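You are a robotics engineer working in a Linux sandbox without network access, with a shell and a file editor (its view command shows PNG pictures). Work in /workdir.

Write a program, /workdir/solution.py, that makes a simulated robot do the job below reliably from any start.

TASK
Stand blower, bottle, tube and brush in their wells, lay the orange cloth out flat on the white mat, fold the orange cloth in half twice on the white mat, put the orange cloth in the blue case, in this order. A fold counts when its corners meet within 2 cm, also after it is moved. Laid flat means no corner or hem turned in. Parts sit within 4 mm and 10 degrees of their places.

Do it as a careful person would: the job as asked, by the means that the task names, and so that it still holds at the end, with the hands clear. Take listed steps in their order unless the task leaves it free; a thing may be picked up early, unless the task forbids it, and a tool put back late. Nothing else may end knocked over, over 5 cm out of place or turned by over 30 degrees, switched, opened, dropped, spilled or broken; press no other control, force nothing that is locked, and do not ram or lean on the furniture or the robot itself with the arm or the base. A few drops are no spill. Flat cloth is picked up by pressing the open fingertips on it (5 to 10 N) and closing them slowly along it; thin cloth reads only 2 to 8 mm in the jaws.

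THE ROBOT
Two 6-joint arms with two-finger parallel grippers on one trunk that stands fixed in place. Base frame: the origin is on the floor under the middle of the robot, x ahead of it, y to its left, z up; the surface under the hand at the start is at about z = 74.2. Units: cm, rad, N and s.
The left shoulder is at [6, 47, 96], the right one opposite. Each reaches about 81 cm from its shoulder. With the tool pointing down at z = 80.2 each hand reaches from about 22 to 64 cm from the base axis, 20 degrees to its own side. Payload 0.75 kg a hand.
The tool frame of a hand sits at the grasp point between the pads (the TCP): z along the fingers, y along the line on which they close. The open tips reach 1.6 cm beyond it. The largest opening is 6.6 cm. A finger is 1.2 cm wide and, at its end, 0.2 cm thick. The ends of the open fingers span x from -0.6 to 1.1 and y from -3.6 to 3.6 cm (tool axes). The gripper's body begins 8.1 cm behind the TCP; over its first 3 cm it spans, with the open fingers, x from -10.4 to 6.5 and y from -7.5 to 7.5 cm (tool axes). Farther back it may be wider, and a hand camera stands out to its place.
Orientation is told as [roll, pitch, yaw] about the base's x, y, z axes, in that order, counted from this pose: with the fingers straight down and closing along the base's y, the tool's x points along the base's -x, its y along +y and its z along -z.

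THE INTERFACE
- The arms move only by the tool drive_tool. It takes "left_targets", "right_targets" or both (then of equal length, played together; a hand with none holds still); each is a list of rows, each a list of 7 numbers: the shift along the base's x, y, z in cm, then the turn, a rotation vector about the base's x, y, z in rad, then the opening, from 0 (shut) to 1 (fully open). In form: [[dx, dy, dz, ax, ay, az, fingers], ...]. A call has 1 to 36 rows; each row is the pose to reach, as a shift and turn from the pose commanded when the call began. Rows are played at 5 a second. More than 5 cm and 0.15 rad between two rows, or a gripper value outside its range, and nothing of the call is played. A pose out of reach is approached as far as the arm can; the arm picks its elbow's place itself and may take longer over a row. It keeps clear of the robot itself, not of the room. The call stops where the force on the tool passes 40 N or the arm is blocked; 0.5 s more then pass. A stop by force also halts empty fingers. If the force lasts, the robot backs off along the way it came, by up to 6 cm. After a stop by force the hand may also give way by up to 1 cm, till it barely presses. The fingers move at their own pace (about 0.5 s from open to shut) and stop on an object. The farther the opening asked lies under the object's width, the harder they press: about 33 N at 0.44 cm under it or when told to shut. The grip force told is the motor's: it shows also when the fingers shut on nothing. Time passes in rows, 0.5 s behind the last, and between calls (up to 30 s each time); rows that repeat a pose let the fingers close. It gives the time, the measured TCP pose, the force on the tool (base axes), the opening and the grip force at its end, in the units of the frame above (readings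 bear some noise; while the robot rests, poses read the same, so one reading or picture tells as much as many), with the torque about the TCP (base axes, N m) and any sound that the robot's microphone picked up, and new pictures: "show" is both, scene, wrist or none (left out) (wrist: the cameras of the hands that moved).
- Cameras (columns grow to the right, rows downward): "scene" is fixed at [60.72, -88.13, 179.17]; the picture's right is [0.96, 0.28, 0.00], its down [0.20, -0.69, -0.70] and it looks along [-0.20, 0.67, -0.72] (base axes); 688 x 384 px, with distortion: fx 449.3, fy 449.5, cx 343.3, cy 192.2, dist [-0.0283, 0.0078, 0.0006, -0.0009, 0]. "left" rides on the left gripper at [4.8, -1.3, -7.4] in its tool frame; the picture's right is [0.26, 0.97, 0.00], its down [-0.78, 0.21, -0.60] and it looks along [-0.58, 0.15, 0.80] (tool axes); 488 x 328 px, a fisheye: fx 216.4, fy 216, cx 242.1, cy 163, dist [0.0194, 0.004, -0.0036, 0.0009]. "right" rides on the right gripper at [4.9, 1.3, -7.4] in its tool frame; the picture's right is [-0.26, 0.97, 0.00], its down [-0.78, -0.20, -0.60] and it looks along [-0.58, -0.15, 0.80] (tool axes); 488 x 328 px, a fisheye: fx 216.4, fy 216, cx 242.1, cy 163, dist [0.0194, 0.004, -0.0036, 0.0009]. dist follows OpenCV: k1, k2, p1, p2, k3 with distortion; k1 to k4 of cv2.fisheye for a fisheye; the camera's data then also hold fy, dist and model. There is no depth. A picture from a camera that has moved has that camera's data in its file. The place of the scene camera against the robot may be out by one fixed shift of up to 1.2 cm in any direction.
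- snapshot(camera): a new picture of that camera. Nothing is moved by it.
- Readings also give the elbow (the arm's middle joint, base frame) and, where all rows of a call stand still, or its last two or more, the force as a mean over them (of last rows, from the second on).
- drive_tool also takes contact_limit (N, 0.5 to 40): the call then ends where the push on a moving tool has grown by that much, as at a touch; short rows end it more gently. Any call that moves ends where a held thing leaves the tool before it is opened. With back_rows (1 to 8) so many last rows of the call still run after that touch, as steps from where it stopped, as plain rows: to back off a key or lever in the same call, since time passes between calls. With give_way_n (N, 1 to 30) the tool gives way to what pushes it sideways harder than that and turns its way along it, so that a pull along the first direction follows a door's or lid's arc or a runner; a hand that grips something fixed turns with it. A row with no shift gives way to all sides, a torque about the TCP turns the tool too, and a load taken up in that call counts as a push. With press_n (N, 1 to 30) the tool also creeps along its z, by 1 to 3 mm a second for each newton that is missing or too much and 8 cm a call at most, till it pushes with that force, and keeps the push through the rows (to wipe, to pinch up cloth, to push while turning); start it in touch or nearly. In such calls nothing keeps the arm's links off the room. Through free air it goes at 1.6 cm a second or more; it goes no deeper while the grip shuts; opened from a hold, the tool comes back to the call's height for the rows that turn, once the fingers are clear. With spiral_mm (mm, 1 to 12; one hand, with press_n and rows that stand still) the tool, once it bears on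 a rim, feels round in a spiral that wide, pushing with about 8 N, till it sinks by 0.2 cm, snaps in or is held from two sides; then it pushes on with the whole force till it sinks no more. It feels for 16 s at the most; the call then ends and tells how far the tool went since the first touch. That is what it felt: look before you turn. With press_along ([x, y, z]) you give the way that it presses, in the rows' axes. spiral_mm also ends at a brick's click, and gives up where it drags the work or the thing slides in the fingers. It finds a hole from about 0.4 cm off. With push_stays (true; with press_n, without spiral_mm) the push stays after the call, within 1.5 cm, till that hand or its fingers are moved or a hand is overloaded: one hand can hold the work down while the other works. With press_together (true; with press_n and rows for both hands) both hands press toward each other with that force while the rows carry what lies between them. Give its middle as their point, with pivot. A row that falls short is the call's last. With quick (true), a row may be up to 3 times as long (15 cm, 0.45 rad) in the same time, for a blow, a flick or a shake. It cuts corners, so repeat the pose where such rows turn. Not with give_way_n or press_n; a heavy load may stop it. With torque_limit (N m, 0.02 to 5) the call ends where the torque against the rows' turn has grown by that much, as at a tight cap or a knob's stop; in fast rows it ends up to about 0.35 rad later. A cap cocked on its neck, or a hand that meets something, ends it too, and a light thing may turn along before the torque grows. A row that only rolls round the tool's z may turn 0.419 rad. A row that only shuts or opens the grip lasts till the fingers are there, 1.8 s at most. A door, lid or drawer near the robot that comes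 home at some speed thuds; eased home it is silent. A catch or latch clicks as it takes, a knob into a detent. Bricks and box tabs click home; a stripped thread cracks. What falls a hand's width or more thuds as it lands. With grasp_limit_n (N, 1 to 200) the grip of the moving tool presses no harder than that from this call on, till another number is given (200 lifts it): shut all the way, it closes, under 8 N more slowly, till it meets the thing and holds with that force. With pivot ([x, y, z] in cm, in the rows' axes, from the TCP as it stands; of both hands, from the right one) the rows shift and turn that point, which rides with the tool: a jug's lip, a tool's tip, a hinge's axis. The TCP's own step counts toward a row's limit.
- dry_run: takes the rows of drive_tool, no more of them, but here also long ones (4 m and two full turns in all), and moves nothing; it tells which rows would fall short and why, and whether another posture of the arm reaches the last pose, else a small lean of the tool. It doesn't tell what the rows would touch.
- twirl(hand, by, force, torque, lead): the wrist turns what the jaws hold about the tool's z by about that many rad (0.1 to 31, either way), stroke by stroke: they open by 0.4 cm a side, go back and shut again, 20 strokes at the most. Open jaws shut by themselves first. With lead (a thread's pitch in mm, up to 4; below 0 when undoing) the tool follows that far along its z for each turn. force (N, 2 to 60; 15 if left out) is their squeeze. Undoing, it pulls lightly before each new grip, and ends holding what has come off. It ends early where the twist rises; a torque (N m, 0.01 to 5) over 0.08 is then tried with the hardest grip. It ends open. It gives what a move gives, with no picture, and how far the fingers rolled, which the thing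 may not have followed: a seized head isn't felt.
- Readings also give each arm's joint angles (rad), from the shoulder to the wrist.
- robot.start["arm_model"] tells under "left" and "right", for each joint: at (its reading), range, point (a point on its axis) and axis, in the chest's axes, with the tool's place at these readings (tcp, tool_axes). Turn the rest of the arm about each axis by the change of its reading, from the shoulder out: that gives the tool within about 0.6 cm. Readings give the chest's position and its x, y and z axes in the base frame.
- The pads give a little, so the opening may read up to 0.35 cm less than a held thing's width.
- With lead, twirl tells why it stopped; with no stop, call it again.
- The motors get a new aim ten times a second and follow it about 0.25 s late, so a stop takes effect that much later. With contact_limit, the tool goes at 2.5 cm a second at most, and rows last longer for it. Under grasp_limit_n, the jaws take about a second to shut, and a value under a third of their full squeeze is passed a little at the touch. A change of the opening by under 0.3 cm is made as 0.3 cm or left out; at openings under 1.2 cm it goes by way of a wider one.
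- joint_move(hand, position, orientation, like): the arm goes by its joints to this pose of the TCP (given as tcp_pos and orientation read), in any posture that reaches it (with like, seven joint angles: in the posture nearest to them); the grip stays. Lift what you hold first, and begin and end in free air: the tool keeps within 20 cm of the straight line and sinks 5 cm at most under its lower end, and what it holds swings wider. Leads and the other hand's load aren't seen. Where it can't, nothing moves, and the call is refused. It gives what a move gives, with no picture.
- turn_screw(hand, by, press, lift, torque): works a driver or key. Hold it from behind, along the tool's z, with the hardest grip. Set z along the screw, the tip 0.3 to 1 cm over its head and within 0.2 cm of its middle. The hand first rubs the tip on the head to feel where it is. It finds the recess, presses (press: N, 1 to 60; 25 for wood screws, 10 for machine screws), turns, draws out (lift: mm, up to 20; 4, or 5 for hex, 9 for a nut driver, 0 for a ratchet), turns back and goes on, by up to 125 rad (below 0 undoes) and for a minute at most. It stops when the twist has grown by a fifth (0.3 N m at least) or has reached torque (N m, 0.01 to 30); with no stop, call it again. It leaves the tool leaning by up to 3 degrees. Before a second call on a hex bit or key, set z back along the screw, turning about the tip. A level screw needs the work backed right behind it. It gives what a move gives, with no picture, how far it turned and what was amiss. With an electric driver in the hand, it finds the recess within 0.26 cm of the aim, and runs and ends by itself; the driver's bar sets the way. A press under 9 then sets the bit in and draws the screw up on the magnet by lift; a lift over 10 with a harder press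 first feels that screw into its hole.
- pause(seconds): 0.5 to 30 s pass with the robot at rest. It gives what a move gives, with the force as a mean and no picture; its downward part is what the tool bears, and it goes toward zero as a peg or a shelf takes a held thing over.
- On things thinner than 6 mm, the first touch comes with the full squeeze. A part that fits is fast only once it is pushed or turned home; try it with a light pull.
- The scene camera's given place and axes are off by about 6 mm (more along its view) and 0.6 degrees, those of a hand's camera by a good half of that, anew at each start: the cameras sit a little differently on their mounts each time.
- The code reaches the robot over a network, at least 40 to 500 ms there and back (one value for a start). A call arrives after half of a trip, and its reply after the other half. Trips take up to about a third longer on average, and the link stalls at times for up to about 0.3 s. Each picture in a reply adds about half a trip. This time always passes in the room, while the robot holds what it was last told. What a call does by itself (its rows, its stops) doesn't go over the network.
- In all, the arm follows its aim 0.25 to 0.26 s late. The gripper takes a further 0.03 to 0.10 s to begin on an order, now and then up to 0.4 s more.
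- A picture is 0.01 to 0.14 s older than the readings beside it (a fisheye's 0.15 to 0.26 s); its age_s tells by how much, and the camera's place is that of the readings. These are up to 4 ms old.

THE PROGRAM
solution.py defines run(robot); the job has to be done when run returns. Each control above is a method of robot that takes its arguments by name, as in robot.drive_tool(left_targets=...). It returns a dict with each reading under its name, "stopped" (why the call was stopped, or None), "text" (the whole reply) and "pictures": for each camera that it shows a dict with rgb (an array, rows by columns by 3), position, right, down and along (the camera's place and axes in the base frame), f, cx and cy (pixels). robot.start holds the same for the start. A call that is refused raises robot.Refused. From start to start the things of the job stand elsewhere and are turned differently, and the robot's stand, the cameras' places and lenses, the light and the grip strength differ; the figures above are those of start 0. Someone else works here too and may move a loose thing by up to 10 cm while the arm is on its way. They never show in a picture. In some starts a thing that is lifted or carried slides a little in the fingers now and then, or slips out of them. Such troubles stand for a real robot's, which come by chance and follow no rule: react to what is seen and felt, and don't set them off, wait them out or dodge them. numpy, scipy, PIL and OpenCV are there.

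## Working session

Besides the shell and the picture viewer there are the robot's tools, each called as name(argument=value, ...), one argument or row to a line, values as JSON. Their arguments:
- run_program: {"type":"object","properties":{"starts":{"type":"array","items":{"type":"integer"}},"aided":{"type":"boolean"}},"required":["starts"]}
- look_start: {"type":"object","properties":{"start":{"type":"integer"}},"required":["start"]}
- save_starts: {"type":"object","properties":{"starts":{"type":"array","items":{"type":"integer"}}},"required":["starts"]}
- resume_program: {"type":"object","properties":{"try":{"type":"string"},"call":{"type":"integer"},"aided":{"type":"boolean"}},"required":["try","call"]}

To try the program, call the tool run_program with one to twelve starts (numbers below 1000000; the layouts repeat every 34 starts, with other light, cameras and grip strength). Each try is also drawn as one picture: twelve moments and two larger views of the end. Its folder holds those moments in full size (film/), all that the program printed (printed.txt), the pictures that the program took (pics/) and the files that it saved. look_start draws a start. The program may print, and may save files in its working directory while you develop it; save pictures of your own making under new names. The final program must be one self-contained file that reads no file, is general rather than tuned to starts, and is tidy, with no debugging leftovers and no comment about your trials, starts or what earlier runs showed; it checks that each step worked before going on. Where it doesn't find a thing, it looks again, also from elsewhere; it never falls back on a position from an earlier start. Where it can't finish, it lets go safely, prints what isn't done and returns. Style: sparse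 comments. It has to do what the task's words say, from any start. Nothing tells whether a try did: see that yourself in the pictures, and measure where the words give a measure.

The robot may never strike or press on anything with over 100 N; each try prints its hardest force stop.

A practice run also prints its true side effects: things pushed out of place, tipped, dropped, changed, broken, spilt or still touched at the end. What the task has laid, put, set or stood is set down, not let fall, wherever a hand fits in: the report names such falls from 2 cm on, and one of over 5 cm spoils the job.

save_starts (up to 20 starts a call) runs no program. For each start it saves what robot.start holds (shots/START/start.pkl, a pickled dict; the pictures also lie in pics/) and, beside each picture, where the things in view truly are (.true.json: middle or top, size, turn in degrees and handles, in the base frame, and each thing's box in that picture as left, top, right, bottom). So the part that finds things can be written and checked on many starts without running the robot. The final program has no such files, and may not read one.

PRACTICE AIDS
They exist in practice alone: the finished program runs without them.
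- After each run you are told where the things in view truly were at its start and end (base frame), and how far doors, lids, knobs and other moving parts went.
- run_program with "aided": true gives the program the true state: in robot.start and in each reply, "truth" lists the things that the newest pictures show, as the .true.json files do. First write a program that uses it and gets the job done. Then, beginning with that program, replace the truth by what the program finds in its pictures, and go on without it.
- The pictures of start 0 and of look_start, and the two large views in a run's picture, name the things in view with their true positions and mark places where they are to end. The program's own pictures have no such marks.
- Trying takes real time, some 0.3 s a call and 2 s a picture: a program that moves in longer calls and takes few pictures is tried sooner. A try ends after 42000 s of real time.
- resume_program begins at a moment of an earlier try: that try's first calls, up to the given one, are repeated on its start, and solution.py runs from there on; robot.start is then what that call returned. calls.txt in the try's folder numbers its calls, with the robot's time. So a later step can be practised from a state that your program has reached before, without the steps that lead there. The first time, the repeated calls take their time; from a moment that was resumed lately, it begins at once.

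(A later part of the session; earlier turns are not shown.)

```bash
cd /workdir && cat > e62.py <<'E'
def g_fold(c,o,al=2.5,flap=3.5,slope=.06,lean=.4,press=5,f2=2.4,upl=.4,end=.4):
    L,R=c.arms; e=Edge(o); u,v=c.mat.R.T[:2]; w=flap+1.3
    gl=next(g for g in e.grips(f2) if c.can_take(L,g))
    g=Grip(e.loose+al*e.along+(flap-w/2)*e.inward,bearing(e.inward),w,w/2*e.inward,lean*e.along,slope); assert c.can_take(R,g)
    c.hover({L:gl,R:g})
    c.pinch({R:g},press,200); tell(c,'pinchR'); wide(c,'R',R); wide(c,'R',L)
    c.pinch({L:gl},5,200); tell(c,'pinchL'); wide(c,'L',R)
    d=at_height(L.tip-R.tip,0.)@rot(UP*(bearing(e.along)-c.mat.yaw))
    def carry(*places,**k):
        closing=gl.closing-bearing(e.along)+c.mat.yaw
        c.move({L:[L.hand(p+(d@u)*u+(d@v)*(np.cos(a)*v-np.sin(a)*UP),closing,(.7+upl*np.sin(a))*heading(closing-np.pi/2)) for p,a in places],
                R:[R.hand(p,bearing(v),lean*u+end*np.cos(a)*v) for p,a in places]},rest=3,**k)
    start=c.mat.point(c.hem_line()+3,max(-17,-12-c.mat.centre[1])); c.cloth_at=start+5*u+13*v; h=2-flap
    carry((at_height(R.tip,MAT_Z+7),.7),step=1.5); tell(c,'up'); snap(c,'up',R)
    carry((start+(31+h)*UP,1.57),step=1.5); tell(c,'hang'); snap(c,'hang')
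    carry(*[(start+way*v+(z+h)*UP,a) for way,z,a in ((1.6,28,1.57),(6,25,1.6),(16,18,1.7),(22,13.5,1.8))],step=1.5); tell(c,'laid'); snap(c,'laid')
    goal=start+6*v-3*u
    for short,z,a in ((5,8,1.),(1.7,4,.5),(0,1.,.1)):
        goal=c.corner_near(goal,-unit(u+v),4+short/2)
        carry((goal+al*u+(flap+.5+short)*v+z*UP,a),step=1)
    tell(c,'down'); wide(c,'down',R)
    c.land([L],3); c.release({R:.6*UP-3.3*v},{R:lean*u+end*v}); tell(c,'free')
    c.unpinch({L:gl}); tell(c,'FOLDED'); wide(c,'free',R)
    o=seen(c,27); SNAPS.append(draw_note(NOTES[-1],0,210,12,o)); sheet(SNAPS,'sheet.png',7); return o
def run(robot):
    e=Exp(robot,'/workdir/runs/116_start87/packed'); V.update(popq()); log('SEEN 0 VARIANT',V)
    def body(c):
        c.cloth_at=c.mat.point(-4,3); o=c.see_cloth(32)
        g_fold(c,o,**V)
    record(e.c,robot,body)
E
echo '[{},{"al":4,"flap":4,"lean":0.45}]' > queue.json; ./build.sh e62.py
```

```text
(no output)
```

resume_program(
  try="118_start87",
  call=366,
  aided=true,
)

```text
start 87: the program ran to its end; ended at 607 s after 21 calls; force stops 0; side effects: ck cloth is still touched; picture: runs/122_start87/film.png
truly, at the start (base frame, cm): black air blower middle [51.4, 39.2, 79.4], turned -174.0 degrees; white spray bottle middle [42.5, 44.8, 79.1], turned 87.0 degrees; yellow swab tube middle [43.1, 33.6, 78.2], turned -69.0 degrees; red keyboard brush middle [61.8, 29.5, 78.6], turned -78.0 degrees; orange cloth middle [31.5, 41.8, 76.1], its own corners [[27.1, 40.1, 74.1], [35.9, 37.2, 74.1], [32.4, 35.3, 82.7], [29.9, 56.0, 74.3]], 22% lying open; white mat top [43.5, 6.0, 74.2], turned -90.0 degrees; blue case top [37.0, -27.5, 74.4], turned -90.0 degrees; blue case middle [40.2, -27.5, 75.5], turned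 -90.0 degrees
truly, at the end (base frame, cm): black air blower middle [51.6, -19.5, 79.8], turned 100.0 degrees; white spray bottle middle [51.5, -25.9, 79.5], turned 16.0 degrees; yellow swab tube middle [51.6, -31.3, 78.6], turned -112.0 degrees; red keyboard brush middle [51.6, -36.1, 79.0], turned -122.0 degrees; orange cloth middle [39.0, 8.2, 74.5], its own corners [[32.2, 22.3, 74.3], [32.3, 22.3, 74.5], [32.2, -2.8, 77.1], [33.2, -2.6, 74.5]], 48% lying open; blue case top [37.0, -27.5, 74.4], turned -90.0 degrees; blue case middle [40.2, -27.5, 75.5], turned -90.0 degrees
FAILED Lost('the cloth did not come between the fingers')
```

resume_program(
  try="118_start87",
  call=366,
  aided=true,
)

```text
start 87: the program ran to its end; ended at 606 s after 21 calls; force stops 0; side effects: ck cloth is still touched; picture: runs/123_start87/film.png
truly, at the start (base frame, cm): black air blower middle [51.4, 39.2, 79.4], turned -174.0 degrees; white spray bottle middle [42.5, 44.8, 79.1], turned 87.0 degrees; yellow swab tube middle [43.1, 33.6, 78.2], turned -69.0 degrees; red keyboard brush middle [61.8, 29.5, 78.6], turned -78.0 degrees; orange cloth middle [31.5, 41.8, 76.1], its own corners [[27.1, 40.1, 74.1], [35.9, 37.2, 74.1], [32.4, 35.3, 82.7], [29.9, 56.0, 74.3]], 22% lying open; white mat top [43.5, 6.0, 74.2], turned -90.0 degrees; blue case top [37.0, -27.5, 74.4], turned -90.0 degrees; blue case middle [40.2, -27.5, 75.5], turned -90.0 degrees
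truly, at the end (base frame, cm): black air blower middle [51.6, -19.5, 79.8], turned 100.0 degrees; white spray bottle middle [51.5, -25.9, 79.5], turned 16.0 degrees; yellow swab tube middle [51.6, -31.3, 78.6], turned -112.0 degrees; red keyboard brush middle [51.6, -36.1, 79.0], turned -122.0 degrees; orange cloth middle [38.9, 8.6, 74.5], its own corners [[32.1, 22.9, 74.3], [32.2, 22.7, 74.5], [33.1, -3.1, 75.4], [33.9, -3.3, 74.3]], 45% lying open; white mat top [43.5, 6.0, 74.2], turned -90.0 degrees; blue case top [37.0, -27.5, 74.4], turned -90.0 degrees; blue case middle [40.2, -27.5, 75.5], turned -90.0 degrees
FAILED Lost('the cloth did not come between the fingers')
```

```bash
cd /workdir; ./show.sh 122 123
```

```text
== runs/122_start87
SEEN 0 VARIANT {}
  down [ 0.03 -0.1   3.89 74.71 10.8 ]
  pinchR   0:(-11.7 16.7 0.1) 1:(-11.6 16.7 0.3) 2:(-11.2 -8.6 3.0) 3:(-10.3 -8.6 0.3) max 25.5 [6.58, 0.31] R (-8.8 -8.5 0.5) L (2.5 -9.9 10.1) top 77.4
  down [ 0.19 -0.21 -1.79 74.74  8.  ]
FAILED 606.5 Traceback (most recent call last):
  File "solution.py", line 2499, in record
    try: body(c)
         ~~~~^^^
  File "solution.py", line 2792, in body
    g_fold(c,o,**V)
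    ~~~~~~^^^^^^^^^
  File "solution.py", line 2770, in g_fold
    c.pinch({L:gl},5,200); tell(c,'pinchL'); wide(c,'L',R)
    ~~~~~~~^^^^^^^^^^^^^^
  File "solution.py", line 1742, in pinch
    raise Lost("the cloth did not come between the fingers")
<run_path>.Lost: the cloth did not come between the fingers

== runs/123_start87
SEEN 0 VARIANT {'al': 4, 'flap': 4, 'lean': 0.45}
  down [-0.05 -0.2   3.48 74.69 10.2 ]
  pinchR   0:(-11.5 17.0 0.1) 1:(-11.4 16.8 0.3) 2:(-10.1 -9.6 1.2) 3:(-9.2 -9.9 0.1) max 27.0 [6.58, 0.31] R (-6.9 -8.8 0.4) L (3.3 -9.4 10.1) top 76.5
  down [ 0.26 -0.13 -1.34 74.78  6.7 ]
FAILED 606.3 Traceback (most recent call last):
  File "solution.py", line 2499, in record
    try: body(c)
         ~~~~^^^
  File "solution.py", line 2792, in body
    g_fold(c,o,**V)
    ~~~~~~^^^^^^^^^
  File "solution.py", line 2770, in g_fold
    c.pinch({L:gl},5,200); tell(c,'pinchL'); wide(c,'L',R)
    ~~~~~~~^^^^^^^^^^^^^^
  File "solution.py", line 1742, in pinch
    raise Lost("the cloth did not come between the fingers")
<run_path>.Lost: the cloth did not come between the fingers
```

View /workdir/v/a.png

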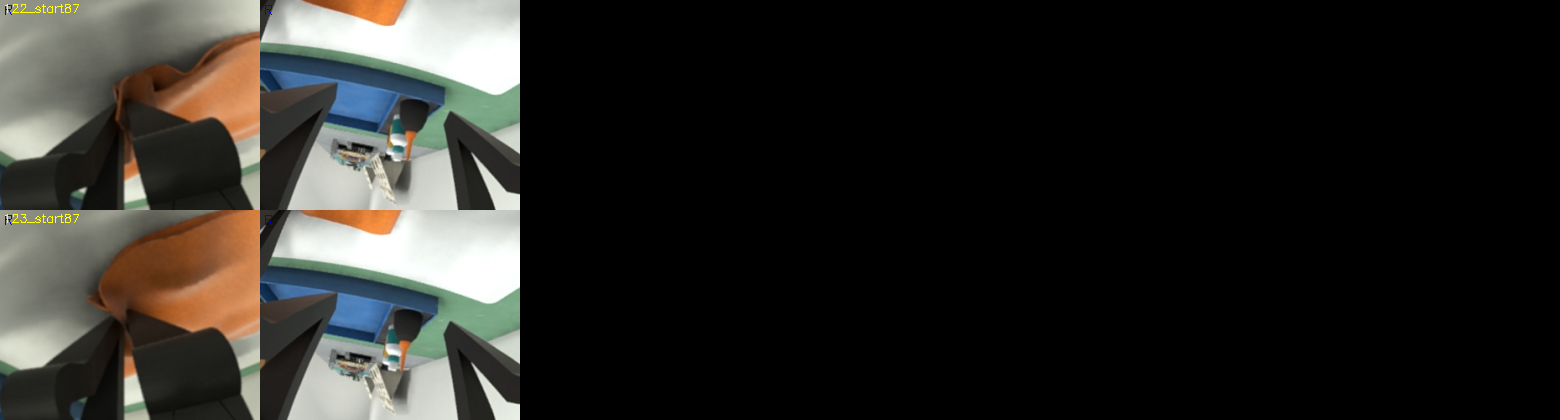

